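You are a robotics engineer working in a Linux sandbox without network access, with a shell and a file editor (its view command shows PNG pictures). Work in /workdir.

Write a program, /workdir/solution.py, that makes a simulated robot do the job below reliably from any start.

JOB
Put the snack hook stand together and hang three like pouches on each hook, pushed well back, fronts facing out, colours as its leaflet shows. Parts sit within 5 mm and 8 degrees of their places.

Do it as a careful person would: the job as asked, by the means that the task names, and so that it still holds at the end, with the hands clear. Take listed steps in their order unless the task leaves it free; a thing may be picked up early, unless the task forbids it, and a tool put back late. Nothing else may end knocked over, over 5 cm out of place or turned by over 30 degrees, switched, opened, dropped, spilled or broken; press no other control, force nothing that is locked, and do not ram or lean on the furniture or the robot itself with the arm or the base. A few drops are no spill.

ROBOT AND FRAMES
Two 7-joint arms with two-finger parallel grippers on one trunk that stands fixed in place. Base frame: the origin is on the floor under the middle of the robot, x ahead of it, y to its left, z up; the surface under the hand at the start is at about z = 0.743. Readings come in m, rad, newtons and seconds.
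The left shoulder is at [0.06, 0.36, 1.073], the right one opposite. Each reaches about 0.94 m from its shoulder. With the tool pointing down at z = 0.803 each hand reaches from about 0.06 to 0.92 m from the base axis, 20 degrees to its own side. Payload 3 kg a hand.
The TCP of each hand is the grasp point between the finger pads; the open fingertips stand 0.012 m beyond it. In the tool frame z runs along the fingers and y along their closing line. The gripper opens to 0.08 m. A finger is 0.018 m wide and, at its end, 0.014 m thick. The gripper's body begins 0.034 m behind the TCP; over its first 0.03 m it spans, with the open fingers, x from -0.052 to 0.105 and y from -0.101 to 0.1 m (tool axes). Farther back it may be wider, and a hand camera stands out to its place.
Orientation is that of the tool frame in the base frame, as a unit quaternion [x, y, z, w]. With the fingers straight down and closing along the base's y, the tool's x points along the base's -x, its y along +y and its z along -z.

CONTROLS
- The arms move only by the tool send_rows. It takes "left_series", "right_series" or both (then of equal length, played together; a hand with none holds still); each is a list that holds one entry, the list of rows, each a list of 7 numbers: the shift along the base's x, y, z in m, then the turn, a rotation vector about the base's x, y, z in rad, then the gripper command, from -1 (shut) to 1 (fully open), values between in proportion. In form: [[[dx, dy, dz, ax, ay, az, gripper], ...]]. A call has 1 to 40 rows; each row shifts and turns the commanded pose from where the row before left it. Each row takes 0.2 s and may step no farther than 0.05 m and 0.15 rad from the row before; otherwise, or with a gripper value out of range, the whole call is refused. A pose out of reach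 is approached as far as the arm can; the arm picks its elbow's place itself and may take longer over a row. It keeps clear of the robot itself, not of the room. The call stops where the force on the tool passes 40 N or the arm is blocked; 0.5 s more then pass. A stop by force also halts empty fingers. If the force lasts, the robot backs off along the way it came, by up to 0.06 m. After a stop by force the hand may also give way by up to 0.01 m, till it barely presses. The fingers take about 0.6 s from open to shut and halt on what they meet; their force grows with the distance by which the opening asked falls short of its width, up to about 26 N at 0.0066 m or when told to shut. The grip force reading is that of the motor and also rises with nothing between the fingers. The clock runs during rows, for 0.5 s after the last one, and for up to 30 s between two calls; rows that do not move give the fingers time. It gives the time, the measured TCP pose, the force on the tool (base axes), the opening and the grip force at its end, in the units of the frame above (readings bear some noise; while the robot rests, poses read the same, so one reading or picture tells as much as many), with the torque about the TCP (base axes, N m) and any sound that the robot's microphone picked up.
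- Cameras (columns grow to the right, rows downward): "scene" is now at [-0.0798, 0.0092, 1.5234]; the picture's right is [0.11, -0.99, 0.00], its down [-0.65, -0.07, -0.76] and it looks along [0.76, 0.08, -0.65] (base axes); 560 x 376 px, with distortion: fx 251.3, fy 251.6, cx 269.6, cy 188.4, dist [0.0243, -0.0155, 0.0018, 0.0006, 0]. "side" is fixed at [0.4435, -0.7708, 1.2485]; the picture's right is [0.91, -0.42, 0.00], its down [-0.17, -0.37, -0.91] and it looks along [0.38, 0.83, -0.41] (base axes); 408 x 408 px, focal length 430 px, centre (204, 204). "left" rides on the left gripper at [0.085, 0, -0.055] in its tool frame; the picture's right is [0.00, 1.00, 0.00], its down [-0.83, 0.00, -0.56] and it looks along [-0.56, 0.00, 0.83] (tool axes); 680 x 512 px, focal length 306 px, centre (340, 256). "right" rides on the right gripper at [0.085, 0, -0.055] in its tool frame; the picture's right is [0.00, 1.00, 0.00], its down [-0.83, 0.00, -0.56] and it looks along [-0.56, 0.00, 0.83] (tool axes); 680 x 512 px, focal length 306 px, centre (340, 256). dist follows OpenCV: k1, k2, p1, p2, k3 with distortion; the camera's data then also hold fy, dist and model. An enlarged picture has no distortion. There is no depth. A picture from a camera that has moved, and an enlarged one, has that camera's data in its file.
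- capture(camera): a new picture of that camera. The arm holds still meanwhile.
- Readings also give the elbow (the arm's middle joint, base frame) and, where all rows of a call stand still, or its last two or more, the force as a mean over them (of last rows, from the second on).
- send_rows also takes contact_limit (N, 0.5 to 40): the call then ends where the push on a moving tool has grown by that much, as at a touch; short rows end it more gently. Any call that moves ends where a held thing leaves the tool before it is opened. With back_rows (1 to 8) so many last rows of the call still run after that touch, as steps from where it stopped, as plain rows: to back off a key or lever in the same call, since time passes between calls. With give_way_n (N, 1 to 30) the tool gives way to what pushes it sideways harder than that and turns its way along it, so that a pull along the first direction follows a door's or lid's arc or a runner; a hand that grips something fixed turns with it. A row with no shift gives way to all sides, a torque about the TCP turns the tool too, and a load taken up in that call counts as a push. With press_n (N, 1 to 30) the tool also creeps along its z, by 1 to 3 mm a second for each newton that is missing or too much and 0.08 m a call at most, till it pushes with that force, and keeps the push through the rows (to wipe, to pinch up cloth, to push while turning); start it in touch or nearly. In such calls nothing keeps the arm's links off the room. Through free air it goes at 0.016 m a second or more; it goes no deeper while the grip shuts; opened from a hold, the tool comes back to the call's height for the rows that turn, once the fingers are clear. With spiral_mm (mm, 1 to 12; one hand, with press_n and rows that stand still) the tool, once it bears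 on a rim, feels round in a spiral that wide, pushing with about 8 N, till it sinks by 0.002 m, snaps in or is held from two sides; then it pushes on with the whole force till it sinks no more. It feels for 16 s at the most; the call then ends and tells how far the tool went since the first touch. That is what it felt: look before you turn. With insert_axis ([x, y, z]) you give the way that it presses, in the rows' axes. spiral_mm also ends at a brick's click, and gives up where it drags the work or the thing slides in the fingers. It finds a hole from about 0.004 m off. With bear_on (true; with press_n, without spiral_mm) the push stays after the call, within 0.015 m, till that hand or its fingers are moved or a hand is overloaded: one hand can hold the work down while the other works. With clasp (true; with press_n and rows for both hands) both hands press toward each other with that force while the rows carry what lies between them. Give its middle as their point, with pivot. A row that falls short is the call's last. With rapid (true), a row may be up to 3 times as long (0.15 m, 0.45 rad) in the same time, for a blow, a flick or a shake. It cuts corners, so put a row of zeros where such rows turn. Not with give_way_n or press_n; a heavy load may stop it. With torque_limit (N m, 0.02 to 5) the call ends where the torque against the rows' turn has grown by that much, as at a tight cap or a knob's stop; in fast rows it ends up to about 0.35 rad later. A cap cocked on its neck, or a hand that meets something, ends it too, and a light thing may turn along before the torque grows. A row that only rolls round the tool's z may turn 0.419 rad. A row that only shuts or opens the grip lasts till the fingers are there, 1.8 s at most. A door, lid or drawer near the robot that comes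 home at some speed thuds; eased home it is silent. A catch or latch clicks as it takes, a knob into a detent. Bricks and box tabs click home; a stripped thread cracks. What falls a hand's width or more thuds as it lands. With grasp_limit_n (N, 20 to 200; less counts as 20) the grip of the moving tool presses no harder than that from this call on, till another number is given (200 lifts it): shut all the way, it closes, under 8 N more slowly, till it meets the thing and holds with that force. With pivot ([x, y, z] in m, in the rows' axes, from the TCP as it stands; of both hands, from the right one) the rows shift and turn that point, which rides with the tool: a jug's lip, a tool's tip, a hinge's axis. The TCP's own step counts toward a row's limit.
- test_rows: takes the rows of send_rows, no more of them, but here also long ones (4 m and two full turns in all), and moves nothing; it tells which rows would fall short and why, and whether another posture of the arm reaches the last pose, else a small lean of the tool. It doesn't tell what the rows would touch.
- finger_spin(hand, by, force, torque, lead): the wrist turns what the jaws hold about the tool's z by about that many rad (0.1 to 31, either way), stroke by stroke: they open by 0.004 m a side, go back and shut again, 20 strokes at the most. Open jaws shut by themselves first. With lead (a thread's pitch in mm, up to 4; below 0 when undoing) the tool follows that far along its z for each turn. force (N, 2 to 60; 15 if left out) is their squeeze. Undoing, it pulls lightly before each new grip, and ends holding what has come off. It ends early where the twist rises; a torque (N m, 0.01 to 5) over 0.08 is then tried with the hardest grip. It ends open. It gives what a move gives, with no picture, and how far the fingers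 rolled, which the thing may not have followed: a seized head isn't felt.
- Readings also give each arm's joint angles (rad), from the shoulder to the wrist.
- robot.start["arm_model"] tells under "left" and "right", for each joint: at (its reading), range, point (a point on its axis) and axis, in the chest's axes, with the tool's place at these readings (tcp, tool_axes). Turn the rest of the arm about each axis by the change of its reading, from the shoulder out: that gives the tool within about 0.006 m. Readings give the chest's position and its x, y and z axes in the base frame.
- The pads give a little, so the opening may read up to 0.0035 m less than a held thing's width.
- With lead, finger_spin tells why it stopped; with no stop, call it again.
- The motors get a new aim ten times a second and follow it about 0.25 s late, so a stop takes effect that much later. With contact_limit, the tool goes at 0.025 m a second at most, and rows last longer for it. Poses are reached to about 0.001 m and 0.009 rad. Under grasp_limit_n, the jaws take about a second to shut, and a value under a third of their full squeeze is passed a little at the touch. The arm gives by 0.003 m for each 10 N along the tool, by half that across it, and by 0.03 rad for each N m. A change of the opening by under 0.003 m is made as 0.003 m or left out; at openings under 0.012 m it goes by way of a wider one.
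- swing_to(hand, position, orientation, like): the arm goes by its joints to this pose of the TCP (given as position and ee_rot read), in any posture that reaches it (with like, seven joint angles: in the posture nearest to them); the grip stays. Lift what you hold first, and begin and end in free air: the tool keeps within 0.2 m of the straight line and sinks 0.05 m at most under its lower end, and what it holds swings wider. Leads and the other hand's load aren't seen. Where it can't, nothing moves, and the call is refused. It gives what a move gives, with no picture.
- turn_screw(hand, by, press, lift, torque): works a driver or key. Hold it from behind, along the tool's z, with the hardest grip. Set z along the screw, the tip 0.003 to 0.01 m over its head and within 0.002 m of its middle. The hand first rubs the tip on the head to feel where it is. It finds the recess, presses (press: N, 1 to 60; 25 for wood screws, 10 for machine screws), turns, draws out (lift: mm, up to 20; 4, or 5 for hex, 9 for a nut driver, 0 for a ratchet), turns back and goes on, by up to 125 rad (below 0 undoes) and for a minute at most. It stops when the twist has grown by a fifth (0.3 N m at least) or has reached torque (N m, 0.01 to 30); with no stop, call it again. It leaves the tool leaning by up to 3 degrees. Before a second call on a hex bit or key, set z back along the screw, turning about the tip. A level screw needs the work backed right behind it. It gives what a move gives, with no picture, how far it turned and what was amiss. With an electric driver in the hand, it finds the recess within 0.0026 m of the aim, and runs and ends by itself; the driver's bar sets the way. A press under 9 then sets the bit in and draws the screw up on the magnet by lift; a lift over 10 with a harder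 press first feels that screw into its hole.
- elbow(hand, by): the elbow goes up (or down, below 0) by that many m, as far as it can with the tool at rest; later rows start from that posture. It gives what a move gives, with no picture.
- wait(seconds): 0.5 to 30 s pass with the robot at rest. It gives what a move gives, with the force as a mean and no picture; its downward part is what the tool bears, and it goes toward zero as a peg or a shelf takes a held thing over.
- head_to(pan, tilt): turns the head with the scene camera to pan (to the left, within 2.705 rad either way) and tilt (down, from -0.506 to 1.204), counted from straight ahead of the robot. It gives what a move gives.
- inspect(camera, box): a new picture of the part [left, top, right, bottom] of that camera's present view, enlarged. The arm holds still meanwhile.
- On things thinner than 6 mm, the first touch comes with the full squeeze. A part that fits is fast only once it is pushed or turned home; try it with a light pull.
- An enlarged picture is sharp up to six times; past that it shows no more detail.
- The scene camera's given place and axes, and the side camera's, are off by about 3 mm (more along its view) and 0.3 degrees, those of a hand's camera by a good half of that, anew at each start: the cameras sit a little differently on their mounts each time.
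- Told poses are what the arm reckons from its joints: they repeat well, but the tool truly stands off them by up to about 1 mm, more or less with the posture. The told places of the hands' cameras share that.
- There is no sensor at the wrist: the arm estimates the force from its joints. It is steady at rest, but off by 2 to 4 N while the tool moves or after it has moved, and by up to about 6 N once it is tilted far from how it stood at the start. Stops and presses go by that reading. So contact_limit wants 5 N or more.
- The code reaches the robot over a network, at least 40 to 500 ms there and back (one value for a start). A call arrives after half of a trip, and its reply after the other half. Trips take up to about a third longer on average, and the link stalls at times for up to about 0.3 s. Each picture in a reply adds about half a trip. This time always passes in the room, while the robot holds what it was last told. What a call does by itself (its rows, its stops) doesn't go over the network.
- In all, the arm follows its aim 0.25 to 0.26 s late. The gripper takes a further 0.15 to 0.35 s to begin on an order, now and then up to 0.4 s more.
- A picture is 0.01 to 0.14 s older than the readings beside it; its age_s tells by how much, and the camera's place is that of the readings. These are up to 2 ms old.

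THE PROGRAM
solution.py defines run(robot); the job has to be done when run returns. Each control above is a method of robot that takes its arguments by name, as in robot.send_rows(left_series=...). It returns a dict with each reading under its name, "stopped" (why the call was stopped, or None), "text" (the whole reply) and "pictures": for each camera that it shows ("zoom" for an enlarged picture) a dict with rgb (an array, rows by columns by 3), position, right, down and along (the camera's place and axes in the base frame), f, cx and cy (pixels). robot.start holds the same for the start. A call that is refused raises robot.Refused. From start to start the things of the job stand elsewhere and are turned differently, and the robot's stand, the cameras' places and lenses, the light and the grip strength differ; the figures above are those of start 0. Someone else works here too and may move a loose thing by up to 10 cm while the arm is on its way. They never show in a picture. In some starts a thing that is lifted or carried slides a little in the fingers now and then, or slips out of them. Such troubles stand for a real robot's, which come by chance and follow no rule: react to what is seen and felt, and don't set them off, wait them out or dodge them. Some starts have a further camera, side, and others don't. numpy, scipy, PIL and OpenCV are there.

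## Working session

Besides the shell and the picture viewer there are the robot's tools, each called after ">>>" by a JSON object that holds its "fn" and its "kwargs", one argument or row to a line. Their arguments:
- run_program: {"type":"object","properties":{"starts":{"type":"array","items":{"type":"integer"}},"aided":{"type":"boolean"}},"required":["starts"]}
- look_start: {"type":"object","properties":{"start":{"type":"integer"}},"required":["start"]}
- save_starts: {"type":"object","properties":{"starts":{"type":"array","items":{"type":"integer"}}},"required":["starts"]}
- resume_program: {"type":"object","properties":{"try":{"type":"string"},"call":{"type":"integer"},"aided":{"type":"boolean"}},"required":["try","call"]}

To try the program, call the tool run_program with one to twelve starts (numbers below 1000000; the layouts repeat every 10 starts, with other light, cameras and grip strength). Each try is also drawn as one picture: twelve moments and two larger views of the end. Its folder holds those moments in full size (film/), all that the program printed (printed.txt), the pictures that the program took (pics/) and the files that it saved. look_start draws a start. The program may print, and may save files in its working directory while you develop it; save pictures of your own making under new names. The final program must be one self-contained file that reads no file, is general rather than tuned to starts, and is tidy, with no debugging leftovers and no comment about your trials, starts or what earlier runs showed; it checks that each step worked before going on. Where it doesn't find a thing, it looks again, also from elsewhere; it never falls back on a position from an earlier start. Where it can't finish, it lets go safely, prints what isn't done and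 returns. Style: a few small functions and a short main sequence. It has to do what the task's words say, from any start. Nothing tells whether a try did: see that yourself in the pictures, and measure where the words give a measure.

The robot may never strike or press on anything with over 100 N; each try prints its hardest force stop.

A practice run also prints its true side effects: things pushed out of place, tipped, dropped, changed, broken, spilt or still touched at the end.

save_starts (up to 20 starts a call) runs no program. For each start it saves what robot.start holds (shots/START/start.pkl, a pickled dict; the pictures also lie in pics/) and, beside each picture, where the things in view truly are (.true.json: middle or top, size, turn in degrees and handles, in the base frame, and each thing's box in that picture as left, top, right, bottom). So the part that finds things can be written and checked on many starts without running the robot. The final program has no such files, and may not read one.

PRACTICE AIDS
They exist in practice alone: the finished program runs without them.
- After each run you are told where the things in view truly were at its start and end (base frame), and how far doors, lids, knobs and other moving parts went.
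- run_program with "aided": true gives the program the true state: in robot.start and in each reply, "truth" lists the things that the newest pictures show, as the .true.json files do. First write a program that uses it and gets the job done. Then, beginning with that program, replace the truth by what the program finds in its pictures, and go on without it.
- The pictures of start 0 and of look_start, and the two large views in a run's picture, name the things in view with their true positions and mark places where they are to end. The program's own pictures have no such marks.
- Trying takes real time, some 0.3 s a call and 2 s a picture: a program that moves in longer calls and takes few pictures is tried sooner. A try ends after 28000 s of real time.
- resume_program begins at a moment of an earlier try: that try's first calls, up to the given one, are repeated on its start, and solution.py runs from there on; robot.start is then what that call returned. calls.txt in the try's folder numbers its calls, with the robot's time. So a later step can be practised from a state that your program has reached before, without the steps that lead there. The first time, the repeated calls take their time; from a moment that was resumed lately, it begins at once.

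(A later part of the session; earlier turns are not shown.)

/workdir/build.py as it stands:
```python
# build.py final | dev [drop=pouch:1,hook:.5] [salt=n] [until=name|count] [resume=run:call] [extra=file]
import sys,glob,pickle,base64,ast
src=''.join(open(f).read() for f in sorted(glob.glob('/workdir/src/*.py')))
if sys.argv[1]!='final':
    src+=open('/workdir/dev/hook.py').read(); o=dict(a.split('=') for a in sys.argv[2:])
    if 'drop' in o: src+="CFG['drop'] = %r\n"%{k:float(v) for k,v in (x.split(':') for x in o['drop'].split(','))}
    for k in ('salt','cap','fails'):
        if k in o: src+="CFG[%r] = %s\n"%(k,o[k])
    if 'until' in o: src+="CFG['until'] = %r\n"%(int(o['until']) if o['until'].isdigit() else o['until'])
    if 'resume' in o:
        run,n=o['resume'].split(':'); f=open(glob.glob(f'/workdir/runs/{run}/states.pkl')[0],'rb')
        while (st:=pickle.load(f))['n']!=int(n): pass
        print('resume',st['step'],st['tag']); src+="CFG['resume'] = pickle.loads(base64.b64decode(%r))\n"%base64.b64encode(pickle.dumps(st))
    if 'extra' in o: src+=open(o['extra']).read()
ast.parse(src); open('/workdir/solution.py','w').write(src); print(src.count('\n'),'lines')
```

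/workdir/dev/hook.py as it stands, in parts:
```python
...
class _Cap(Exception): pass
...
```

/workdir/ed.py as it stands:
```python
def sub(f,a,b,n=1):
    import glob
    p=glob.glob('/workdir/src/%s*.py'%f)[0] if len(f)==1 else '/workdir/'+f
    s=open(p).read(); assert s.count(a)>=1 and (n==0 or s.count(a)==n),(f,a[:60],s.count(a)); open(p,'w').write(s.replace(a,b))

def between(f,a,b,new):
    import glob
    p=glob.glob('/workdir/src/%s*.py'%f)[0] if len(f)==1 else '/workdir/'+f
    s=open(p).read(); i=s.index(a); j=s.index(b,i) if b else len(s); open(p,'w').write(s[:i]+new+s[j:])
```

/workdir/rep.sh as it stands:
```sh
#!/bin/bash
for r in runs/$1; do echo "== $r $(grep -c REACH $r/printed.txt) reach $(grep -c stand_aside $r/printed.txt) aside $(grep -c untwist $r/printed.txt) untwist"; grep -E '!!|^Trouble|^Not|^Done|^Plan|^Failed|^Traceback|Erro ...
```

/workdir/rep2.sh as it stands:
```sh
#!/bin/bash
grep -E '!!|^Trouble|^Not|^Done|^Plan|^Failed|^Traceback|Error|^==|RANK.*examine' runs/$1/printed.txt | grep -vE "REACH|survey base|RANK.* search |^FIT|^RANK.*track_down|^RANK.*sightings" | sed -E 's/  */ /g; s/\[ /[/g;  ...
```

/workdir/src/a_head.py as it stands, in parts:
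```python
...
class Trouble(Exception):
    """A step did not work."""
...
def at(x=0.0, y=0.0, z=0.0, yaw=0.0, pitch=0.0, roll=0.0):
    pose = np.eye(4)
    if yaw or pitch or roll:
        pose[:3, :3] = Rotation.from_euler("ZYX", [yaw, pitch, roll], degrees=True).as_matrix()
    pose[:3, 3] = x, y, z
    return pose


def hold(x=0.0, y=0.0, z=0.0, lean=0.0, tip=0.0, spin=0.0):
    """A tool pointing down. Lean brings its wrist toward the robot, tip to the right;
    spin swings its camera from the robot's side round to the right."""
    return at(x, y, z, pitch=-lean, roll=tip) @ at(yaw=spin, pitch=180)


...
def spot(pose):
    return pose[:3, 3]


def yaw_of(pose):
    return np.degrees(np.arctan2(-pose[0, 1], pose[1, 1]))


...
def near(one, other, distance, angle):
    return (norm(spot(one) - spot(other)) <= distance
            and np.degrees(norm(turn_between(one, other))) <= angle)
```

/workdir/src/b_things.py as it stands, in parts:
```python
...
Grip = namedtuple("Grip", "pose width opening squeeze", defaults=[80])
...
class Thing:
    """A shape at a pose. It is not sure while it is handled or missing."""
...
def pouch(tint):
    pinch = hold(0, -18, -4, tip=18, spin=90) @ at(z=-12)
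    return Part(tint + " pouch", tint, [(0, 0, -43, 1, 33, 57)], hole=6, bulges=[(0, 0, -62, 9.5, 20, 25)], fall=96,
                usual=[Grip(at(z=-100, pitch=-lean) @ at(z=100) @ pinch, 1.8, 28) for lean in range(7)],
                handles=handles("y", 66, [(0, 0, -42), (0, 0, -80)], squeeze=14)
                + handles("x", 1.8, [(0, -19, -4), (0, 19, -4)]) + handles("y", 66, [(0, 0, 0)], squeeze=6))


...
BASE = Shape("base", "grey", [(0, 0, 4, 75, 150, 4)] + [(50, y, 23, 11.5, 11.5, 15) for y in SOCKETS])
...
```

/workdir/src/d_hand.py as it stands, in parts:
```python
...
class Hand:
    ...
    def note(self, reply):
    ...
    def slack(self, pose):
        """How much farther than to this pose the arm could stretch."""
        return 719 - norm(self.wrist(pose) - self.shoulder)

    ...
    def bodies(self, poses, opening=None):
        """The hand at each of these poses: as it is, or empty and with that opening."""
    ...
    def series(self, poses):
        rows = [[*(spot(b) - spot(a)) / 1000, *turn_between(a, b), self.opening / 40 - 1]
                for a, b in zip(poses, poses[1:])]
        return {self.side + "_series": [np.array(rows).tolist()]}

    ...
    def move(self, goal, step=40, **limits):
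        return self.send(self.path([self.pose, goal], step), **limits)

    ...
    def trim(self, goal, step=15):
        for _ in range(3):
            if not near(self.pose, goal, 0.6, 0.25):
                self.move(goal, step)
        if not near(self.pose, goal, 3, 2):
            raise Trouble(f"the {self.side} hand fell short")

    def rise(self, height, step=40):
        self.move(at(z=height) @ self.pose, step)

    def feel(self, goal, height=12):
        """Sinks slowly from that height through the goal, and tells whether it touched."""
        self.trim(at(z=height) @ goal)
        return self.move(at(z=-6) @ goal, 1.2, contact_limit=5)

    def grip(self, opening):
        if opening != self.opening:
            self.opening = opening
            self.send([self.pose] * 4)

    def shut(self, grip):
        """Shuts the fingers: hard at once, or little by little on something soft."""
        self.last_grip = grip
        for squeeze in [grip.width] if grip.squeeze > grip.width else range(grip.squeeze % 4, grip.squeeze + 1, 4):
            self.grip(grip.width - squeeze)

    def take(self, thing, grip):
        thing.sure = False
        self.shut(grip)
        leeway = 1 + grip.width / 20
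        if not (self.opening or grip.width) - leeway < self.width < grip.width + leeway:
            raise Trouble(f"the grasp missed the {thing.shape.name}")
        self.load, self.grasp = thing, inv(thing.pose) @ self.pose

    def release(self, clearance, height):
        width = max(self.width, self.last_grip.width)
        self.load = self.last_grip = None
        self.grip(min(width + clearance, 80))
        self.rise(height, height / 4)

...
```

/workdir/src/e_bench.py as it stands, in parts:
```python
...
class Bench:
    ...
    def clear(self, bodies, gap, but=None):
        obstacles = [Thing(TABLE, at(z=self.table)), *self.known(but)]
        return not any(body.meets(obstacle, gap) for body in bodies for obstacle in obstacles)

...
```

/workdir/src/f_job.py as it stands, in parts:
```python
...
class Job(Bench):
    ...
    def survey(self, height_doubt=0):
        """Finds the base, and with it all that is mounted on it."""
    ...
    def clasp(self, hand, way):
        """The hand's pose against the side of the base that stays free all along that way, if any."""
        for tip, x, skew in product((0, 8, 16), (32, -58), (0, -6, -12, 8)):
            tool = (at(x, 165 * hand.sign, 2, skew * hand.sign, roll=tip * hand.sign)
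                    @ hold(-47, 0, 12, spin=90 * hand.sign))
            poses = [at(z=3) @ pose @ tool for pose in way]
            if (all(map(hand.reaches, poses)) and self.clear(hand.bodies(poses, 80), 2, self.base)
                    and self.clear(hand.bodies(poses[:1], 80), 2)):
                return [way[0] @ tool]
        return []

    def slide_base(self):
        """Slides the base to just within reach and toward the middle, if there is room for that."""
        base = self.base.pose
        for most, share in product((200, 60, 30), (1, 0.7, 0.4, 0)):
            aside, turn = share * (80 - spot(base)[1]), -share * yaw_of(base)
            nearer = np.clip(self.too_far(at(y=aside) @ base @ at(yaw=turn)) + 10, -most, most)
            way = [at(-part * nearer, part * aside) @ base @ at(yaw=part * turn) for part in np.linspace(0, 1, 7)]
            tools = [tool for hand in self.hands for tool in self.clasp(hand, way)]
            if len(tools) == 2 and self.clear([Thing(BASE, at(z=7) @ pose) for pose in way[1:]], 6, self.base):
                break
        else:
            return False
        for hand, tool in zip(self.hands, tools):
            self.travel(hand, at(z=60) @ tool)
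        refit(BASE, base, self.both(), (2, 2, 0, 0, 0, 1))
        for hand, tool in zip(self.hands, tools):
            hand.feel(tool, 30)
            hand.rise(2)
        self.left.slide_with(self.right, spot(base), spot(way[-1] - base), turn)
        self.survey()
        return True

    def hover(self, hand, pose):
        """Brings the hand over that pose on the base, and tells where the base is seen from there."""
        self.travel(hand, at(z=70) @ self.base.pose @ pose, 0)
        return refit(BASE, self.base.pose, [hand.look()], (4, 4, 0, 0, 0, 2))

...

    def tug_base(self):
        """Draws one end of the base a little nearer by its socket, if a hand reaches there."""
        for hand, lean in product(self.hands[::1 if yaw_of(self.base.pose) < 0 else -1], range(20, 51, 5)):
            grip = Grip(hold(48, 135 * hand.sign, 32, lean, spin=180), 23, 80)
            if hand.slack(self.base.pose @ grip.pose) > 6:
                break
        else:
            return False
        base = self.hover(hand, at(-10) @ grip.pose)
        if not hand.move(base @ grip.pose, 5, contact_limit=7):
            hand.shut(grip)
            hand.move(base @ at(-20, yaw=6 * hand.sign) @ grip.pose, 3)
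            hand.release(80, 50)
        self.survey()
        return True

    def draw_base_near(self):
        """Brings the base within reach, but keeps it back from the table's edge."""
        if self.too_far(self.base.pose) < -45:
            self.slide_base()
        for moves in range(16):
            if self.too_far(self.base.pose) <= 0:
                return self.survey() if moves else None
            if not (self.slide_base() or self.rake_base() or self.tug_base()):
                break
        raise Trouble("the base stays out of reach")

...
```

```bash
cd /workdir && for r in runs/0[234]*; do awk '/slide_base\/feel n/ && /STOP/{match($0,/p\[[^]]*\]/); split(substr($0,RSTART+2,RLENGTH-3),a," "); if(z=="") z=a[3]; else {d=a[3]-z; n++; if(d>6||d<-6) b++; z=""}} END{if(n) print n,b+0}' $r/printed.txt; done | awk '{n+=$1;b+=$2} END{print n" clasps",b" uneven"}'
python - <<'E'
from ed import *
between('d','    def feel(self','    def grip(self','''    def feel(self, goal, height=12):
        """Sinks slowly from that height through the goal, and tells whether it touched.
        A very early touch has to be felt twice."""
        for _ in range(2):
            self.trim(at(z=height) @ goal)
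            touched = self.move(at(z=-6) @ goal, 1.2, contact_limit=5)
            if spot(self.pose - goal)[2] < 0.6 * height:
                break
        return touched

''')
sub('f','''            hand.feel(tool, 30)
            hand.rise(2)
''','''            hand.feel(tool, 30)
            hand.rise(2)
            if not near(hand.pose, tool, 9, 5):
                raise Trouble("something is in the way beside the base")
''')
sub('f','''self.clear(hand.bodies(poses, 80), 2, self.base)
''','''self.clear(hand.bodies(poses, 80), 2 + self.setbacks, self.base)
''')
between('f','    def tug_base','    def draw_base_near','''    def tug_base(self):
        """Draws one end of the base a little nearer by its socket, if a hand reaches there."""
        for hand, lean in product(self.hands[::1 if yaw_of(self.base.pose) < 0 else -1], range(20, 51, 5)):
            grip, tug = Grip(hold(48, 135 * hand.sign, 32, lean, spin=180), 23, 80), at(-20, yaw=6 * hand.sign)
            ends = [self.base.pose @ move @ grip.pose for move in (at(), tug)]
            if hand.slack(ends[0]) > 6 and self.clear(hand.bodies(ends, 80), 5, self.base):
                break
        else:
            return False
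        base = self.hover(hand, at(-10) @ grip.pose)
        if hand.move(base @ grip.pose, 5, contact_limit=7):
            raise Trouble("something is in the way beside the socket")
        hand.shut(grip)
        hand.move(base @ tug @ grip.pose, 3)
        hand.release(80, 50)
        self.survey()
        return True

''')
E
python build.py dev resume=040_start111:83 "until=drawing the base within reach" cap=500
```

```text
42 clasps 9 uneven
resume drawing the base within reach regroup
1573 lines
```

>>> {"fn": "resume_program", "kwargs": {
  "try": "040_start111",
  "call": 83,
  "aided": true
}}

```text
start 111: the program ran to its end; ended at 420 s after 172 calls; force stops 0; side effects: none; picture: runs/043_start111/film.png
truly, at the start (base frame, m): hook stand base middle [0.783, 0.034, 0.754], turned -93.0 degrees; square upright middle [0.74, 0.528, 0.847], turned -64.0 degrees; square upright middle [0.767, 0.474, 0.847], turned -64.0 degrees; cross bar middle [0.923, 0.383, 0.751], turned -68.0 degrees; display hook middle [0.765, 0.353, 0.768], turned -121.0 degrees; pea snack pouch middle [0.745, -0.285, 0.796], turned -101.0 degrees; pea snack pouch middle [0.785, -0.368, 0.796], turned -101.0 degrees; pea snack pouch middle [0.868, -0.236, 0.796], turned -101.0 degrees; display hook middle [0.739, 0.31, 0.768], turned -121.0 degrees; haw sweet pouch middle [0.731, -0.357, 0.796], turned -101.0 degrees; haw sweet pouch middle [0.814, -0.225, 0.796], turned -101.0 degrees; haw sweet pouch middle [0.853, -0.307, 0.796], turned -101.0 degrees; display hook middle [0.713, 0.267, 0.768], turned -121.0 degrees; peanut snack pouch middle [0.76, -0.214, 0.796], turned -101.0 degrees; peanut snack pouch middle [0.799, -0.296, 0.796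], turned -101.0 degrees; peanut snack pouch middle [0.839, -0.379, 0.796], turned -101.0 degrees
truly, at the end (base frame, m): hook stand base middle [0.602, -0.09, 0.754], turned -76.0 degrees; square upright middle [0.74, 0.528, 0.847], turned -64.0 degrees; square upright middle [0.767, 0.474, 0.847], turned -64.0 degrees; cross bar middle [0.923, 0.383, 0.751], turned -68.0 degrees; display hook middle [0.765, 0.353, 0.768], turned -121.0 degrees; pea snack pouch middle [0.738, -0.319, 0.796], turned -92.0 degrees; pea snack pouch middle [0.789, -0.394, 0.796], turned -91.0 degrees; pea snack pouch middle [0.851, -0.252, 0.796], turned -92.0 degrees; display hook middle [0.739, 0.31, 0.768], turned -121.0 degrees; haw sweet pouch middle [0.735, -0.392, 0.796], turned -91.0 degrees; haw sweet pouch middle [0.796, -0.248, 0.796], turned -92.0 degrees; haw sweet pouch middle [0.847, -0.326, 0.796], turned -92.0 degrees; display hook middle [0.713, 0.267, 0.768], turned -121.0 degrees; peanut snack pouch middle [0.741, -0.246, 0.796], turned -91.0 degrees; peanut snack pouch middle [0.793, -0.321, 0.796], turned -92.0 degrees; peanut snack pouch middle [0.844, -0.399, 0.796], turned -92.0 degrees
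```

```bash
cd /workdir && grep -E "FIT.*(survey|rake_base|slide_base) base|tug_base/shut|untwist|Trouble|^==" runs/043_start111/printed.txt | sed -E 's/  */ /g; s/\[ /[/g; s/ (d |F)\[.*//' | cut -c1-120 | head -30; python build.py dev resume=040_start115:514 until=3 cap=700
```

```text
FIT 2 survey base 0.80 at [848.1 -12.5 735.8 -0.2 0. 0. ]
== drawing the base within reach #85 0s
 #89 133s L tug_base/shut/grip n3 p[898.5 122.8 768.9]
FIT 5 survey base 0.83 at [833. -12.5 735.8 6.1 0. 0. ]
 #100 159s L tug_base/shut/grip n3 p[867.4 128.2 767.9]
FIT 8 survey base 0.84 at [817.6 -11.2 735.8 12.7 0. 0. ]
 #111 185s L tug_base/shut/grip n3 p[836.5 132.1 767.2]
FIT 11 survey base 0.79 at [802.4 -14. 735.8 19. 0. 0. ]
 #122 211s L tug_base/shut/grip n3 p[804.4 130.7 768.4]
FIT 14 survey base 0.77 at [787.5 -14.6 735.8 25.5 0. 0. ]
 #133 236s L tug_base/shut/grip n3 p[775.3 129.7 767.5]
FIT 17 survey base 0.75 at [773.6 -20.2 735.8 32.2 0. 0. ]
FIT 19 rake_base base 0.77 at [771.7 -20.6 735.8 31.4 0. 0. ]
FIT 21 rake_base base 0.75 at [767.1 -23.8 735.8 30.5 0. 0. ]
FIT 23 rake_base base 0.77 at [759.3 -26.9 735.8 29.5 0. 0. ]
FIT 25 rake_base base 0.72 at [752.7 -31.6 735.8 28.8 0. 0. ]
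FIT 27 rake_base base 0.72 at [743. -36.2 735.8 27.2 0. 0. ]
FIT 29 rake_base base 0.73 at [733.6 -41. 735.8 26. 0. 0. ]
FIT 31 rake_base base 0.73 at [724.1 -46. 735.8 25. 0. 0. ]
FIT 33 rake_base base 0.74 at [707.9 -53.7 735.8 23.7 0. 0. ]
FIT 35 rake_base base 0.73 at [684.6 -64.7 735.8 21.4 0. 0. ]
FIT 37 rake_base base 0.54 at [614.9 -86.6 735.8 14.6 0. 0. ]
FIT 39 rake_base base 0.50 at [602.8 -89.9 735.8 14. 0. 0. ]
Trouble with drawing the base within reach: the base stays out of reach
FIT 41 survey base 0.59 at [601.6 -90.2 735.8 14.2 0. 0. ]
resume pouch 3 yellow 0 regroup
1573 lines
```

>>> {"fn": "resume_program", "kwargs": {
  "try": "040_start115",
  "call": 514,
  "aided": true
}}

```text
start 115: the program ran to its end; ended at 1238 s after 137 calls; force stops 0; side effects: hanging nuts is still touched; picture: runs/044_start115/film.png
truly, at the start (base frame, m): hook stand base middle [0.751, 0.128, 0.751], turned -84.0 degrees; square upright middle [0.538, 0.449, 0.844], turned -72.0 degrees; square upright middle [0.556, 0.392, 0.844], turned -72.0 degrees; cross bar middle [0.876, 0.328, 0.748], turned -70.0 degrees; display hook middle [0.697, 0.418, 0.765], turned -70.0 degrees; pea snack pouch middle [0.69, -0.236, 0.793], turned -84.0 degrees; pea snack pouch middle [0.752, -0.304, 0.793], turned -84.0 degrees; pea snack pouch middle [0.793, -0.153, 0.793], turned -84.0 degrees; display hook middle [0.714, 0.371, 0.765], turned -70.0 degrees; haw sweet pouch middle [0.697, -0.309, 0.793], turned -84.0 degrees; haw sweet pouch middle [0.738, -0.158, 0.793], turned -84.0 degrees; haw sweet pouch middle [0.8, -0.226, 0.793], turned -84.0 degrees; display hook middle [0.731, 0.324, 0.765], turned -70.0 degrees; peanut snack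 pouch middle [0.684, -0.163, 0.793], turned -84.0 degrees; peanut snack pouch middle [0.745, -0.231, 0.793], turned -84.0 degrees; peanut snack pouch middle [0.806, -0.299, 0.793], turned -84.0 degrees
truly, at the end (base frame, m): hook stand base middle [0.746, 0.103, 0.751], turned -86.0 degrees; square upright middle [0.785, 0.241, 0.84], turned -86.0 degrees; square upright middle [0.806, -0.028, 0.84], turned -86.0 degrees; cross bar middle [0.795, 0.106, 0.932], turned 94.0 degrees; display hook middle [0.74, 0.182, 0.928], turned -86.0 degrees; pea snack pouch middle [0.77, 0.185, 0.875], turned -85.0 degrees; pea snack pouch middle [0.75, -0.304, 0.793], turned -85.0 degrees; pea snack pouch middle [0.792, -0.153, 0.793], turned -84.0 degrees; display hook middle [0.746, 0.102, 0.928], turned -86.0 degrees; haw sweet pouch middle [0.775, 0.102, 0.875], turned -85.0 degrees; haw sweet pouch middle [0.737, -0.158, 0.793], turned -84.0 degrees; haw sweet pouch middle [0.799, -0.226, 0.793], turned -84.0 degrees; display hook middle [0.752, 0.023, 0.928], turned -86.0 degrees; peanut snack pouch middle [0.584, -0.093, 0.739], turned -74.0 degrees; peanut snack pouch middle [0.744, -0.231, 0.793], turned -84.0 degrees; peanut snack pouch middle [0.805, -0.299, 0.793], turned -84.0 degrees
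```

```bash
cd /workdir && ./rep2.sh 044_start115 | head -20; grep "shut/grip" runs/044_start115/printed.txt | sed -E 's/ J\[[^]]*\]//; s/ F\[[^]]*\]//; s/  */ /g' | cut -c1-120 | head -20
```

```text
== pouch 3 yellow 0 #521 900s
Plan #539 16s yellow pouch left w66 from [581 -93 9] tilt 97 tool 52 -> [620 -75] yaw -150 tilt 0 tool 45
 #547 976s L take/shut/grip n3 p[580 -93 749]: the held thing left the tool
T: stopped in row 2 (left hand): the held thing left the tool
Plan #571 15s yellow pouch left w66 from [582 -94 8] tilt 96 tool 5 -> [580 75] yaw -89 tilt 96 tool 3
 #582 1062s L take/shut/grip n3 p[579 -94 750]: the held thing left the tool
T: stopped in row 2 (left hand): the held thing left the tool
Plan #606 16s yellow pouch left w66 from [582 -93 9] tilt 97 tool 52 -> [620 -75] yaw -150 tilt 0 tool 45
 #617 1150s L take/shut/grip n3 p[582 -93 749]: the held thing left the tool
T: stopped in row 2 (left hand): the held thing left the tool
Plan #640 14s yellow pouch left w66 from [583 -93 9] tilt 97 tool 52 -> [620 -75] yaw -150 tilt 0 tool 45
 #651 1238s L take/shut/grip n3 p[582 -93 749]: the held thing left the tool
T: stopped in row 2 (left hand): the held thing left the tool
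Failed pouch 3 yellow 0
Not done: time cap
 #546 974s L take/shut/grip n3 p[580. -93.6 749.6] w64.3 
 #547 976s L take/shut/grip n3 p[580. -93.6 749.7] w59.5 STOP !!stopped in row 2 (left hand): the held thing left the to
 #581 1060s L take/shut/grip n3 p[579.7 -94.5 750.6] w63.9 
 #582 1062s L take/shut/grip n3 p[579.7 -94.5 750.7] w58.5 STOP !!stopped in row 2 (left hand): the held thing left the 
 #616 1149s L take/shut/grip n3 p[582.1 -93.8 749.3] w64.3 
 #617 1150s L take/shut/grip n3 p[582.1 -93.8 749.4] w54.1 STOP !!stopped in row 2 (left hand): the held thing left the 
 #650 1236s L take/shut/grip n3 p[582. -93.2 749.8] w64.3 
 #651 1238s L take/shut/grip n3 p[582. -93.2 749.9] w58.5 STOP !!stopped in row 2 (left hand): the held thing left the t
```

```bash
cd /workdir && cat > solution.py <<'E'
import numpy as np, cv2
def run(robot):
    ims=[]
    def go(w,dz=0,n=3):
        r=robot.send_rows(left_series=[[[0,0,dz/1000/n,0,0,0,w/40-1]]*n])
        print(w,dz,'->',round(r['left_grip_width']*1000,1),r['left_grip_force'],r['left_position'],r['stopped'])
    def pic():
        p=robot.capture(camera='left')['pictures']['left']; ims.append(cv2.resize(p['rgb'][120:420,140:540,::-1],(400,300)))
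    pic(); go(64); pic(); go(60); pic(); go(60); go(56); go(52); pic(); go(48); go(48,30,6); pic(); go(52); go(56); go(60); pic(); go(64); go(68)
    cv2.imwrite('m.png',np.vstack([np.hstack(ims[:3]),np.hstack(ims[3:])]))
E
```

```text
(no output)
```

>>> {"fn": "resume_program", "kwargs": {
  "try": "040_start115",
  "call": 548
}}

```text
start 115: the program ran to its end; ended at 992 s after 18 calls; force stops 0; side effects: none; picture: runs/045_start115/film.png
truly, at the start (base frame, m): hook stand base middle [0.751, 0.128, 0.751], turned -84.0 degrees; square upright middle [0.538, 0.449, 0.844], turned -72.0 degrees; square upright middle [0.556, 0.392, 0.844], turned -72.0 degrees; cross bar middle [0.876, 0.328, 0.748], turned -70.0 degrees; display hook middle [0.697, 0.418, 0.765], turned -70.0 degrees; pea snack pouch middle [0.69, -0.236, 0.793], turned -84.0 degrees; pea snack pouch middle [0.752, -0.304, 0.793], turned -84.0 degrees; pea snack pouch middle [0.793, -0.153, 0.793], turned -84.0 degrees; display hook middle [0.714, 0.371, 0.765], turned -70.0 degrees; haw sweet pouch middle [0.697, -0.309, 0.793], turned -84.0 degrees; haw sweet pouch middle [0.738, -0.158, 0.793], turned -84.0 degrees; haw sweet pouch middle [0.8, -0.226, 0.793], turned -84.0 degrees; display hook middle [0.731, 0.324, 0.765], turned -70.0 degrees; peanut snack pouch middle [0.684, -0.163, 0.793], turned -84.0 degrees; peanut snack pouch middle [0.745, -0.231, 0.793], turned -84.0 degrees; peanut snack pouch middle [0.806, -0.299, 0.793], turned -84.0 degrees
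truly, at the end (base frame, m): hook stand base middle [0.746, 0.103, 0.751], turned -86.0 degrees; square upright middle [0.785, 0.241, 0.84], turned -86.0 degrees; square upright middle [0.806, -0.028, 0.84], turned -86.0 degrees; cross bar middle [0.795, 0.106, 0.932], turned 94.0 degrees; display hook middle [0.74, 0.182, 0.928], turned -86.0 degrees; pea snack pouch middle [0.77, 0.185, 0.875], turned -85.0 degrees; pea snack pouch middle [0.75, -0.304, 0.793], turned -85.0 degrees; pea snack pouch middle [0.792, -0.153, 0.793], turned -84.0 degrees; display hook middle [0.746, 0.102, 0.928], turned -86.0 degrees; haw sweet pouch middle [0.775, 0.102, 0.875], turned -85.0 degrees; haw sweet pouch middle [0.737, -0.158, 0.793], turned -84.0 degrees; haw sweet pouch middle [0.799, -0.226, 0.793], turned -84.0 degrees; display hook middle [0.752, 0.023, 0.928], turned -86.0 degrees; peanut snack pouch middle [0.598, -0.006, 0.739], turned -152.0 degrees; peanut snack pouch middle [0.744, -0.231, 0.793], turned -84.0 degrees; peanut snack pouch middle [0.805, -0.299, 0.793], turned -84.0 degrees
64 0 -> 63.9 0.0 [0.58, -0.0931, 0.7523] None
60 0 -> 59.8 0.0 [0.58, -0.0931, 0.7522] None
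60 0 -> 59.8 0.0 [0.58, -0.0931, 0.7522] None
56 0 -> 56.1 0.0 [0.58, -0.0931, 0.7522] None
52 0 -> 52.0 0.1 [0.58, -0.0931, 0.7523] None
48 0 -> 47.9 0.0 [0.58, -0.0931, 0.7522] None
48 30 -> 47.9 0.1 [0.5803, -0.0933, 0.7829] None
52 0 -> 52.0 0.0 [0.5804, -0.0932, 0.7828] None
56 0 -> 56.1 0.0 [0.5803, -0.0932, 0.7828] None
60 0 -> 59.8 0.0 [0.5803, -0.0932, 0.7828] None
64 0 -> 63.9 0.1 [0.5803, -0.0932, 0.7828] None
68 0 -> 68.0 0.1 [0.5803, -0.0932, 0.7828] None
```

```bash
cd /workdir && cat runs/045_start115/printed.txt | cut -c1-150; cp runs/045_start115/m.png v/a.png; python build.py dev
```

```text
64 0 -> 63.9 0.0 [0.58, -0.0931, 0.7523] None
60 0 -> 59.8 0.0 [0.58, -0.0931, 0.7522] None
60 0 -> 59.8 0.0 [0.58, -0.0931, 0.7522] None
56 0 -> 56.1 0.0 [0.58, -0.0931, 0.7522] None
52 0 -> 52.0 0.1 [0.58, -0.0931, 0.7523] None
48 0 -> 47.9 0.0 [0.58, -0.0931, 0.7522] None
48 30 -> 47.9 0.1 [0.5803, -0.0933, 0.7829] None
52 0 -> 52.0 0.0 [0.5804, -0.0932, 0.7828] None
56 0 -> 56.1 0.0 [0.5803, -0.0932, 0.7828] None
60 0 -> 59.8 0.0 [0.5803, -0.0932, 0.7828] None
64 0 -> 63.9 0.1 [0.5803, -0.0932, 0.7828] None
68 0 -> 68.0 0.1 [0.5803, -0.0932, 0.7828] None
1570 lines
```

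View /workdir/v/a.png

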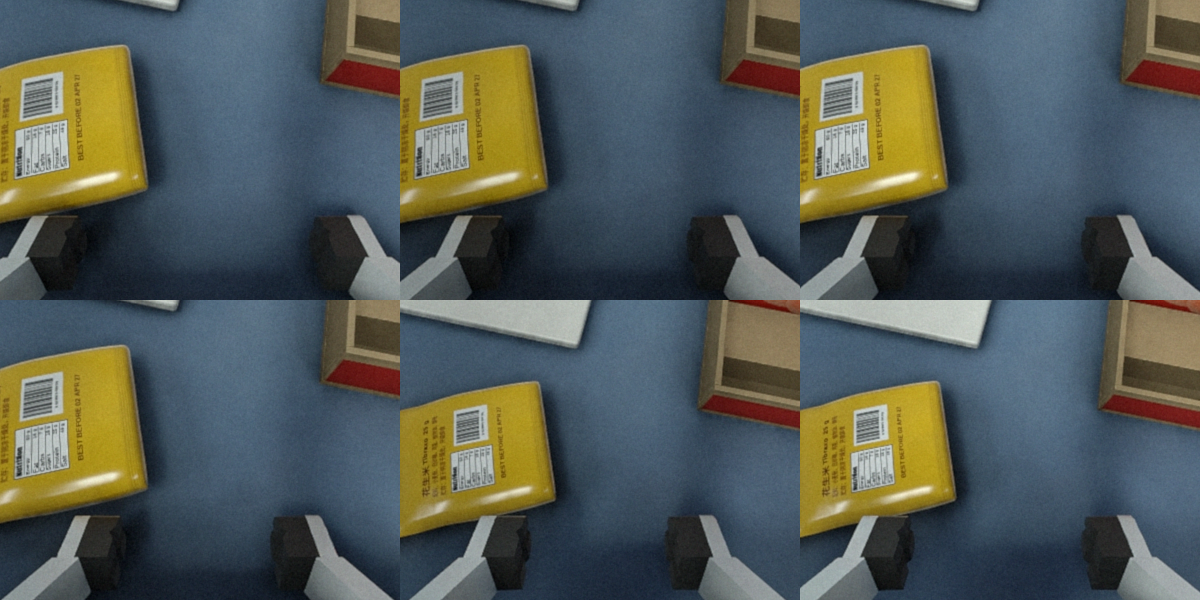

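```bash
cd /workdir && cat > dev/x_soft.py <<'E'
def _shut(self, grip):
    robot=self.robot.r; ims=[]; s=self.side; o='right' if s=='left' else 'left'
    def go(w,dz=0,n=3):
        r=robot.send_rows(**{s+'_series':[[[0,0,dz/1000/n,0,0,0,w/40-1]]*n]})
        print('GO',w,dz,'->',round(r[s+'_grip_width']*1000,1),r[s+'_grip_force'],r[s+'_position'],r['stopped'])
    def pic():
        r=robot.capture(camera=s); p=r['pictures'][s]; ims.append(cv2.resize(p['rgb'][150:450,140:540,::-1],(400,300)))
        print('GO  truth',[(np.round(1000*np.array(t['centre'])),t['tilt']) for t in r['truth'] if 'peanut' in t['name'] and t['tilt']>30])
    pic(); go(64); pic(); go(60); pic(); go(60); go(56); go(52); pic(); go(48); go(48,30,6); pic(); go(52); go(56); go(60); pic(); go(64); go(68)
    cv2.imwrite('m.png',np.vstack([np.hstack(ims[:3]),np.hstack(ims[3:])]))
    raise _Cap()
Hand.shut=_shut
E
python build.py dev resume=040_start115:514 until=3 cap=700 extra=dev/x_soft.py
```

```text
resume pouch 3 yellow 0 regroup
1585 lines
```

>>> {"fn": "resume_program", "kwargs": {
  "try": "040_start115",
  "call": 514,
  "aided": true
}}

```text
start 115: the program ran to its end; ended at 995 s after 53 calls; force stops 0; side effects: none; picture: runs/046_start115/film.png
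truly, at the start (base frame, m): hook stand base middle [0.751, 0.128, 0.751], turned -84.0 degrees; square upright middle [0.538, 0.449, 0.844], turned -72.0 degrees; square upright middle [0.556, 0.392, 0.844], turned -72.0 degrees; cross bar middle [0.876, 0.328, 0.748], turned -70.0 degrees; display hook middle [0.697, 0.418, 0.765], turned -70.0 degrees; pea snack pouch middle [0.69, -0.236, 0.793], turned -84.0 degrees; pea snack pouch middle [0.752, -0.304, 0.793], turned -84.0 degrees; pea snack pouch middle [0.793, -0.153, 0.793], turned -84.0 degrees; display hook middle [0.714, 0.371, 0.765], turned -70.0 degrees; haw sweet pouch middle [0.697, -0.309, 0.793], turned -84.0 degrees; haw sweet pouch middle [0.738, -0.158, 0.793], turned -84.0 degrees; haw sweet pouch middle [0.8, -0.226, 0.793], turned -84.0 degrees; display hook middle [0.731, 0.324, 0.765], turned -70.0 degrees; peanut snack pouch middle [0.684, -0.163, 0.793], turned -84.0 degrees; peanut snack pouch middle [0.745, -0.231, 0.793], turned -84.0 degrees; peanut snack pouch middle [0.806, -0.299, 0.793], turned -84.0 degrees
truly, at the end (base frame, m): hook stand base middle [0.746, 0.103, 0.751], turned -86.0 degrees; square upright middle [0.785, 0.241, 0.84], turned -86.0 degrees; square upright middle [0.806, -0.028, 0.84], turned -86.0 degrees; cross bar middle [0.795, 0.106, 0.932], turned 94.0 degrees; display hook middle [0.74, 0.182, 0.928], turned -86.0 degrees; pea snack pouch middle [0.77, 0.185, 0.875], turned -85.0 degrees; pea snack pouch middle [0.75, -0.304, 0.793], turned -85.0 degrees; pea snack pouch middle [0.792, -0.153, 0.793], turned -84.0 degrees; display hook middle [0.746, 0.102, 0.928], turned -86.0 degrees; haw sweet pouch middle [0.775, 0.102, 0.875], turned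 -85.0 degrees; haw sweet pouch middle [0.737, -0.158, 0.793], turned -84.0 degrees; haw sweet pouch middle [0.799, -0.226, 0.793], turned -84.0 degrees; display hook middle [0.752, 0.023, 0.928], turned -86.0 degrees; peanut snack pouch middle [0.538, -0.027, 0.739], turned -102.0 degrees; peanut snack pouch middle [0.744, -0.231, 0.793], turned -84.0 degrees; peanut snack pouch middle [0.805, -0.299, 0.793], turned -84.0 degrees
```

```bash
cd /workdir && grep -E "^GO|^Plan" runs/046_start115/printed.txt | cut -c1-130|head -30; cp runs/046_start115/m.png v/a.png
```

```text
Plan #540 17s yellow pouch left w66 from [543. -38.   6.] tilt 94 tool 6 -> [580.  75.] yaw -89 tilt 96 tool 3
GO  truth [(array([543., -38., 739.]), 96)]
GO 64 0 -> 63.9 0.0 [0.5798, -0.0454, 0.7536] None
GO  truth [(array([543., -38., 739.]), 96)]
GO 60 0 -> 59.5 1.1 [0.5798, -0.0454, 0.7536] stopped in row 3 (left hand): the held thing left the tool; the commanded pose is no
GO  truth [(array([543., -38., 739.]), 96)]
GO 60 0 -> 59.5 1.1 [0.5798, -0.0454, 0.7536] None
GO 56 0 -> 55.1 3.6 [0.5798, -0.0454, 0.7535] stopped in row 3 (left hand): the held thing left the tool; the commanded pose is no
GO 52 0 -> 52.0 0.6 [0.5798, -0.0453, 0.7535] stopped in row 3 (left hand): the held thing left the tool; the commanded pose is no
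GO  truth [(array([542., -38., 739.]), 96)]
GO 48 0 -> 50.0 6.6 [0.5799, -0.0453, 0.7534] None
GO 48 30 -> 49.6 7.4 [0.5798, -0.0456, 0.7837] None
GO  truth [(array([537., -35., 769.]), 97)]
GO 52 0 -> 51.7 0.1 [0.5799, -0.0456, 0.7835] None
GO 56 0 -> 55.8 0.2 [0.5799, -0.0456, 0.7835] None
GO 60 0 -> 59.5 0.1 [0.5799, -0.0456, 0.7835] None
GO  truth [(array([538., -27., 739.]), 96)]
GO 64 0 -> 63.6 0.0 [0.5799, -0.0456, 0.7835] None
GO 68 0 -> 67.7 0.0 [0.5799, -0.0456, 0.7835] None
```

View /workdir/v/a.png

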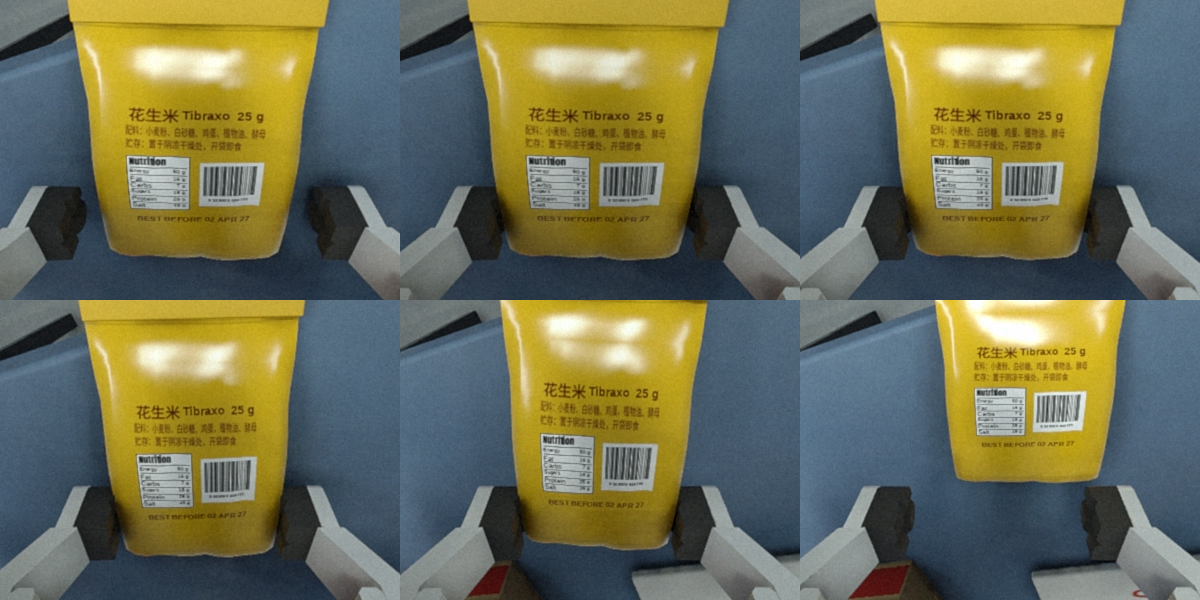

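```bash
cd /workdir && python - <<'E'
from ed import *
between('d','    def grip(self','    def take(self','''    def grip(self, opening):
        """Moves the fingers. A soft thing that gives between them can stop the call, which is then repeated."""
        for _ in range(3 if opening != self.opening else 0):
            self.opening = opening
            if not self.note(self.robot.send_rows(**self.series([self.pose] * 4)))["stopped"]:
                break

    def shut(self, grip):
        self.last_grip = grip
        self.grip(max(grip.width - grip.squeeze, 0))

''')
sub('b','squeeze=14','squeeze=18')
between('f','    def tug_base','            if hand.slack(ends[0])','''    def tug_base(self):
        """Draws one end of the base a little nearer and toward the middle, if a hand reaches its socket."""
        aside = np.clip(70 - spot(self.base.pose)[1], -35, 35)
        aside *= self.clear([Thing(BASE, self.base.pose @ at(-20, aside, 7))], 6, self.base)
        for hand, lean in product(self.hands[::1 if yaw_of(self.base.pose) < 0 else -1], range(20, 51, 5)):
            grip, tug = Grip(hold(48, 135 * hand.sign, 32, lean, spin=180), 23, 80), at(-20, aside, yaw=5 * hand.sign)
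            ends = [self.base.pose @ move @ grip.pose for move in (at(), tug)]
''')
E
python build.py dev resume=040_start111:83 "until=drawing the base within reach" cap=500
```

```text
resume drawing the base within reach regroup
1575 lines
```

>>> {"fn": "resume_program", "kwargs": {
  "try": "040_start111",
  "call": 83,
  "aided": true
}}

```text
start 111: the program ran to its end; ended at 153 s after 19 calls; force stops 0; side effects: none; picture: runs/047_start111/film.png
truly, at the start (base frame, m): hook stand base middle [0.783, 0.034, 0.754], turned -93.0 degrees; square upright middle [0.74, 0.528, 0.847], turned -64.0 degrees; square upright middle [0.767, 0.474, 0.847], turned -64.0 degrees; cross bar middle [0.923, 0.383, 0.751], turned -68.0 degrees; display hook middle [0.765, 0.353, 0.768], turned -121.0 degrees; pea snack pouch middle [0.745, -0.285, 0.796], turned -101.0 degrees; pea snack pouch middle [0.785, -0.368, 0.796], turned -101.0 degrees; pea snack pouch middle [0.868, -0.236, 0.796], turned -101.0 degrees; display hook middle [0.739, 0.31, 0.768], turned -121.0 degrees; haw sweet pouch middle [0.731, -0.357, 0.796], turned -101.0 degrees; haw sweet pouch middle [0.814, -0.225, 0.796], turned -101.0 degrees; haw sweet pouch middle [0.853, -0.307, 0.796], turned -101.0 degrees; display hook middle [0.713, 0.267, 0.768], turned -121.0 degrees; peanut snack pouch middle [0.76, -0.214, 0.796], turned -101.0 degrees; peanut snack pouch middle [0.799, -0.296, 0.796], turned -101.0 degrees; peanut snack pouch middle [0.839, -0.379, 0.796], turned -101.0 degrees
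truly, at the end (base frame, m): hook stand base middle [0.834, 0.016, 0.754], turned -84.0 degrees; square upright middle [0.74, 0.528, 0.847], turned -64.0 degrees; square upright middle [0.767, 0.474, 0.847], turned -64.0 degrees; cross bar middle [0.923, 0.383, 0.751], turned -68.0 degrees; display hook middle [0.765, 0.353, 0.768], turned -121.0 degrees; pea snack pouch middle [0.745, -0.285, 0.796], turned -101.0 degrees; pea snack pouch middle [0.785, -0.368, 0.796], turned -101.0 degrees; pea snack pouch middle [0.868, -0.236, 0.796], turned -101.0 degrees; display hook middle [0.739, 0.31, 0.768], turned -121.0 degrees; haw sweet pouch middle [0.731, -0.357, 0.796], turned -101.0 degrees; haw sweet pouch middle [0.814, -0.225, 0.796], turned -101.0 degrees; haw sweet pouch middle [0.853, -0.307, 0.796], turned -101.0 degrees; display hook middle [0.713, 0.267, 0.768], turned -121.0 degrees; peanut snack pouch middle [0.76, -0.214, 0.796], turned -101.0 degrees; peanut snack pouch middle [0.799, -0.296, 0.796], turned -101.0 degrees; peanut snack pouch middle [0.839, -0.379, 0.796], turned -101.0 degrees
```

```bash
cd /workdir && cat > repb.sh <<'E'
#!/bin/bash
for r in runs/$1; do echo "$r"; grep -E "FIT.*(survey|rake_base) base|tug_base/shut|slide_base n37|untwist|Trouble|^Failed" $r/printed.txt | sed -E 's/  */ /g; s/\[ /[/g; s/ (d |F)\[.*//; s/FIT [0-9]* (.)[a-z_]* base [0-9.]* at \[([-0-9]*)\.[0-9]* ([-0-9]*)\.[0-9]* [0-9.]* ([-0-9]*).*/\1(\2 \3 \4)/; s/.* ([LR]) tug_base.*/tug\1/; s/.*slide_base n37.*/slide/; s/Trouble with [^:]*:/T:/' | uniq | head -40 | tr '\n' ' '; echo; done
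E
chmod +x repb.sh; ./repb.sh 047*; python build.py dev resume=040_start113:125 "until=the cross bar" cap=500
```

```text
runs/047_start111
s(848 -12 -0)  #89 133s L draw_base_near/tug_base/shut n3 p[897.6 122.5 768.1] s(833 15 5) T: the base stays out of reach s(833 15 5) T: the base stays out of reach s(833 15 5) T: the base stays out of reach s(833 15 5) T: the base stays out of reach Failed drawing the base within reach 
resume bringing the cross bar within reach step
1575 lines
```

>>> {"fn": "resume_program", "kwargs": {
  "try": "040_start113",
  "call": 125,
  "aided": true
}}

```text
start 113: the program ran to its end; ended at 336 s after 94 calls; force stops 0; side effects: none; picture: runs/048_start113/film.png
truly, at the start (base frame, m): hook stand base middle [0.815, 0.141, 0.749], turned -82.0 degrees; square upright middle [0.657, 0.585, 0.842], turned -111.0 degrees; square upright middle [0.636, 0.53, 0.842], turned -111.0 degrees; cross bar middle [0.947, 0.402, 0.746], turned -101.0 degrees; display hook middle [0.579, 0.415, 0.763], turned -72.0 degrees; pea snack pouch middle [0.694, -0.189, 0.791], turned -73.0 degrees; pea snack pouch middle [0.768, -0.243, 0.791], turned -73.0 degrees; pea snack pouch middle [0.779, -0.087, 0.791], turned -73.0 degrees; display hook middle [0.594, 0.368, 0.763], turned -72.0 degrees; haw sweet pouch middle [0.715, -0.259, 0.791], turned -73.0 degrees; haw sweet pouch middle [0.726, -0.103, 0.791], turned -73.0 degrees; haw sweet pouch middle [0.8, -0.157, 0.791], turned -73.0 degrees; display hook middle [0.61, 0.32, 0.763], turned -72.0 degrees; peanut snack pouch middle [0.673, -0.119, 0.791], turned -73.0 degrees; peanut snack pouch middle [0.747, -0.173, 0.791], turned -73.0 degrees; peanut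 snack pouch middle [0.82, -0.227, 0.791], turned -73.0 degrees
truly, at the end (base frame, m): hook stand base middle [0.716, 0.129, 0.749], turned -83.0 degrees; square upright middle [0.748, 0.27, 0.838], turned -83.0 degrees; square upright middle [0.782, 0.002, 0.838], turned -83.0 degrees; cross bar middle [0.765, 0.136, 0.93], turned 97.0 degrees; display hook middle [0.579, 0.415, 0.763], turned -72.0 degrees; pea snack pouch middle [0.694, -0.189, 0.791], turned -73.0 degrees; pea snack pouch middle [0.768, -0.243, 0.791], turned -73.0 degrees; pea snack pouch middle [0.779, -0.087, 0.791], turned -73.0 degrees; display hook middle [0.594, 0.368, 0.763], turned -72.0 degrees; haw sweet pouch middle [0.715, -0.259, 0.791], turned -73.0 degrees; haw sweet pouch middle [0.726, -0.103, 0.791], turned -73.0 degrees; haw sweet pouch middle [0.8, -0.157, 0.791], turned -73.0 degrees; display hook middle [0.61, 0.32, 0.763], turned -72.0 degrees; peanut snack pouch middle [0.673, -0.119, 0.791], turned -73.0 degrees; peanut snack pouch middle [0.747, -0.173, 0.791], turned -73.0 degrees; peanut snack pouch middle [0.82, -0.227, 0.791], turned -73.0 degrees
```

```bash
cd /workdir && ./rep.sh '048*' | head; grep -A2 -B1 untwist runs/048*/printed.txt | sed -E 's/ F\[[^]]*\]//; s/  */ /g' | cut -c1-150 | head -12; grep -E "FIT.*push_back" runs/040_start114/printed.txt | sed -E 's/  */ /g; s/ at \[[^]]*\]//' | cut -c1-140; cat runs/03[4-9]*/printed.txt runs/040*/printed.txt | grep -E "FIT.*push_back" | sed -E 's/.* d \[ *//; s/\].*//' | awk '{a=$4<0?-$4:$4; h[int(a/2)*2]++} END{for(k in h) printf "%s:%d ",k,h[k]}'
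```

```text
== runs/048_start113 0 reach 9 aside 1 untwist
Plan #136 9s cross bar left w35 from [947. 403. 13.] tilt 0 tool 35 -> [671. 125.] yaw 7 tilt 0 tool 36
Not done: 12
 #192 298s L fetch/travel/stand_aside n8 p[ 519.6 518.5 1090.7] w30.0 J[ 1.1 -0.7 -1.2 2.2 -0.7 1.3 0.2] 
 #193 untwist left
 #194 303s R mount/fetch/travel n5 p[ 577. -87.5 1066.8] w80.0 J[ 0.1 -0.1 0.4 2.3 0.7 0.4 -1. ] 
 #195 306s L fetch/pick/travel n12 p[ 635.6 119.8 1016.2] w30.0 J[ 0.2 0.2 0.1 2. 0.2 0.9 -1.2] 
FIT 114 push_back red pouch 0.56 d [ 0.8 1.8 -0.6 0.1 -0.2 -1.7] err[ 0.8 0.5 -2.3 0.5 -0.2 -1.7] tilt 3
FIT 119 push_back green pouch 0.61 d [ 1.2 1.8 0. -0.9 -0. -2.7] err[ 1.1 0.9 -1.7 -0.6 -0. -2.7] tilt 3
FIT 124 push_back yellow pouch 0.58 d [ 1.2 1.6 -0.1 -0.9 0.3 -2.8] err[ 1.6 0.9 -1.8 -0.5 0.3 -2.8] tilt 3
FIT 140 push_back green pouch 0.61 d [ 2.7 -1.4 -1.5 1.3 1.3 1.6] err[ 3.3 -1.9 -3.1 1.5 1.3 1.6] tilt 1 !!OFF
FIT 156 push_back yellow pouch 0.54 d [ 1.5 -0.8 -2.9 0.4 -0.5 1. ] err[ 2.7 0.2 -4.4 -0.2 -0.5 1. ] tilt 2 !!OFF
FIT 183 push_back red pouch 0.61 d [ 1.2 1.4 -1.2 -0.9 0.9 0.7] err[ 2. 0.6 -2.8 -0.7 0.9 0.7] tilt 1
FIT 188 push_back yellow pouch 0.61 d [ 3.1 -1.2 -3. 0.7 -0. 0.4] err[ 2.3 -1.1 -3.5 -0.1 -0. 0.4] tilt 2
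FIT 207 push_back red pouch 0.63 d [ 2.1 -2.8 -3.3 3.4 0.1 1.4] err[ 2.8 -2.4 -3.8 3.3 0.1 1.4] tilt 2 !!OFF
FIT 212 push_back green pouch 0.64 d [ 2. 1.2 -2.9 0.5 0.2 -0.4] err[ 2.5 -0.2 -3.4 0.5 0.2 -0.4] tilt 3
0:229 2:49 4:14 
```

```bash
cd /workdir && python - <<'E'
from ed import *
between('f','    def tug_base','        else:\n            return False\n        base = self.hover(hand, at(-10)','''    def tug_base(self):
        """Draws one end of the base a little nearer and toward the middle, if a hand reaches its socket."""
        base = self.base.pose
        for hand, share, lean in product(self.hands[::1 if yaw_of(base) < 0 else -1], (1, 0.5, 0), range(20, 51, 5)):
            grip = Grip(hold(48, 135 * hand.sign, 32, lean, spin=180), 23, 80)
            tug = at(-20, share * np.clip(70 - spot(base)[1], -35, 35), yaw=5 * hand.sign)
            moving = [Thing(BASE, base @ tug @ at(z=7)), *hand.bodies([base @ grip.pose, base @ tug @ grip.pose], 80)]
            if hand.slack(base @ grip.pose) > 6 and self.clear(moving, 4, self.base):
                break
''')
E
sed -i 's/tug_base\\\/shut/X/; s/s\/\.\* (\[LR\]) tug_base\.\*/s\/.* ([LR]) [a-z_]*.tug_base.*/' repb.sh; sed -n '/^def states/,$p' dev/tools.py | head -30
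```

```text
def states(run):
    f=open(glob.glob(f'/workdir/runs/{run}/states.pkl')[0],'rb'); out=[]
    while True:
        try: out.append(pickle.load(f))
        except EOFError: return out
class FakeRobot:
    start={s+k:v for s in('left','right') for k,v in(('_position',[.52,.5 if s=='left' else -.5,1.1]),('_ee_rot',[0,1,0,0]),('_grip_width',.08),('_joint angles',[0]*7))}
    Refused=KeyError
    def test_rows(s,**k): return {'text':''}
SHAPES=[BASE, CARTON, HOLDER, REST, BAR, UPRIGHT, HOOK, *POUCHES.values(), BANNER]
def job_of(st):
    j=Job(FakeRobot()); j.table,j.colours,j.base.pose=st['table'],st['colours'],st['base']; j.top=Thing(TOP,st.get('top',at(530,70,j.table)))
    for i,d in st['things']:
        t=j.base if i==0 else Thing(SHAPES[i],at()); vars(t).update(d); j.things.append(t)
    for h,d in zip(j.hands,st['hands']): vars(h).update(d); h.load=None if d['load'] is None else j.things[d['load']]
    return j
def names(pat): return sorted(p.split('/')[-1] for p in glob.glob('/workdir/runs/'+pat))
```

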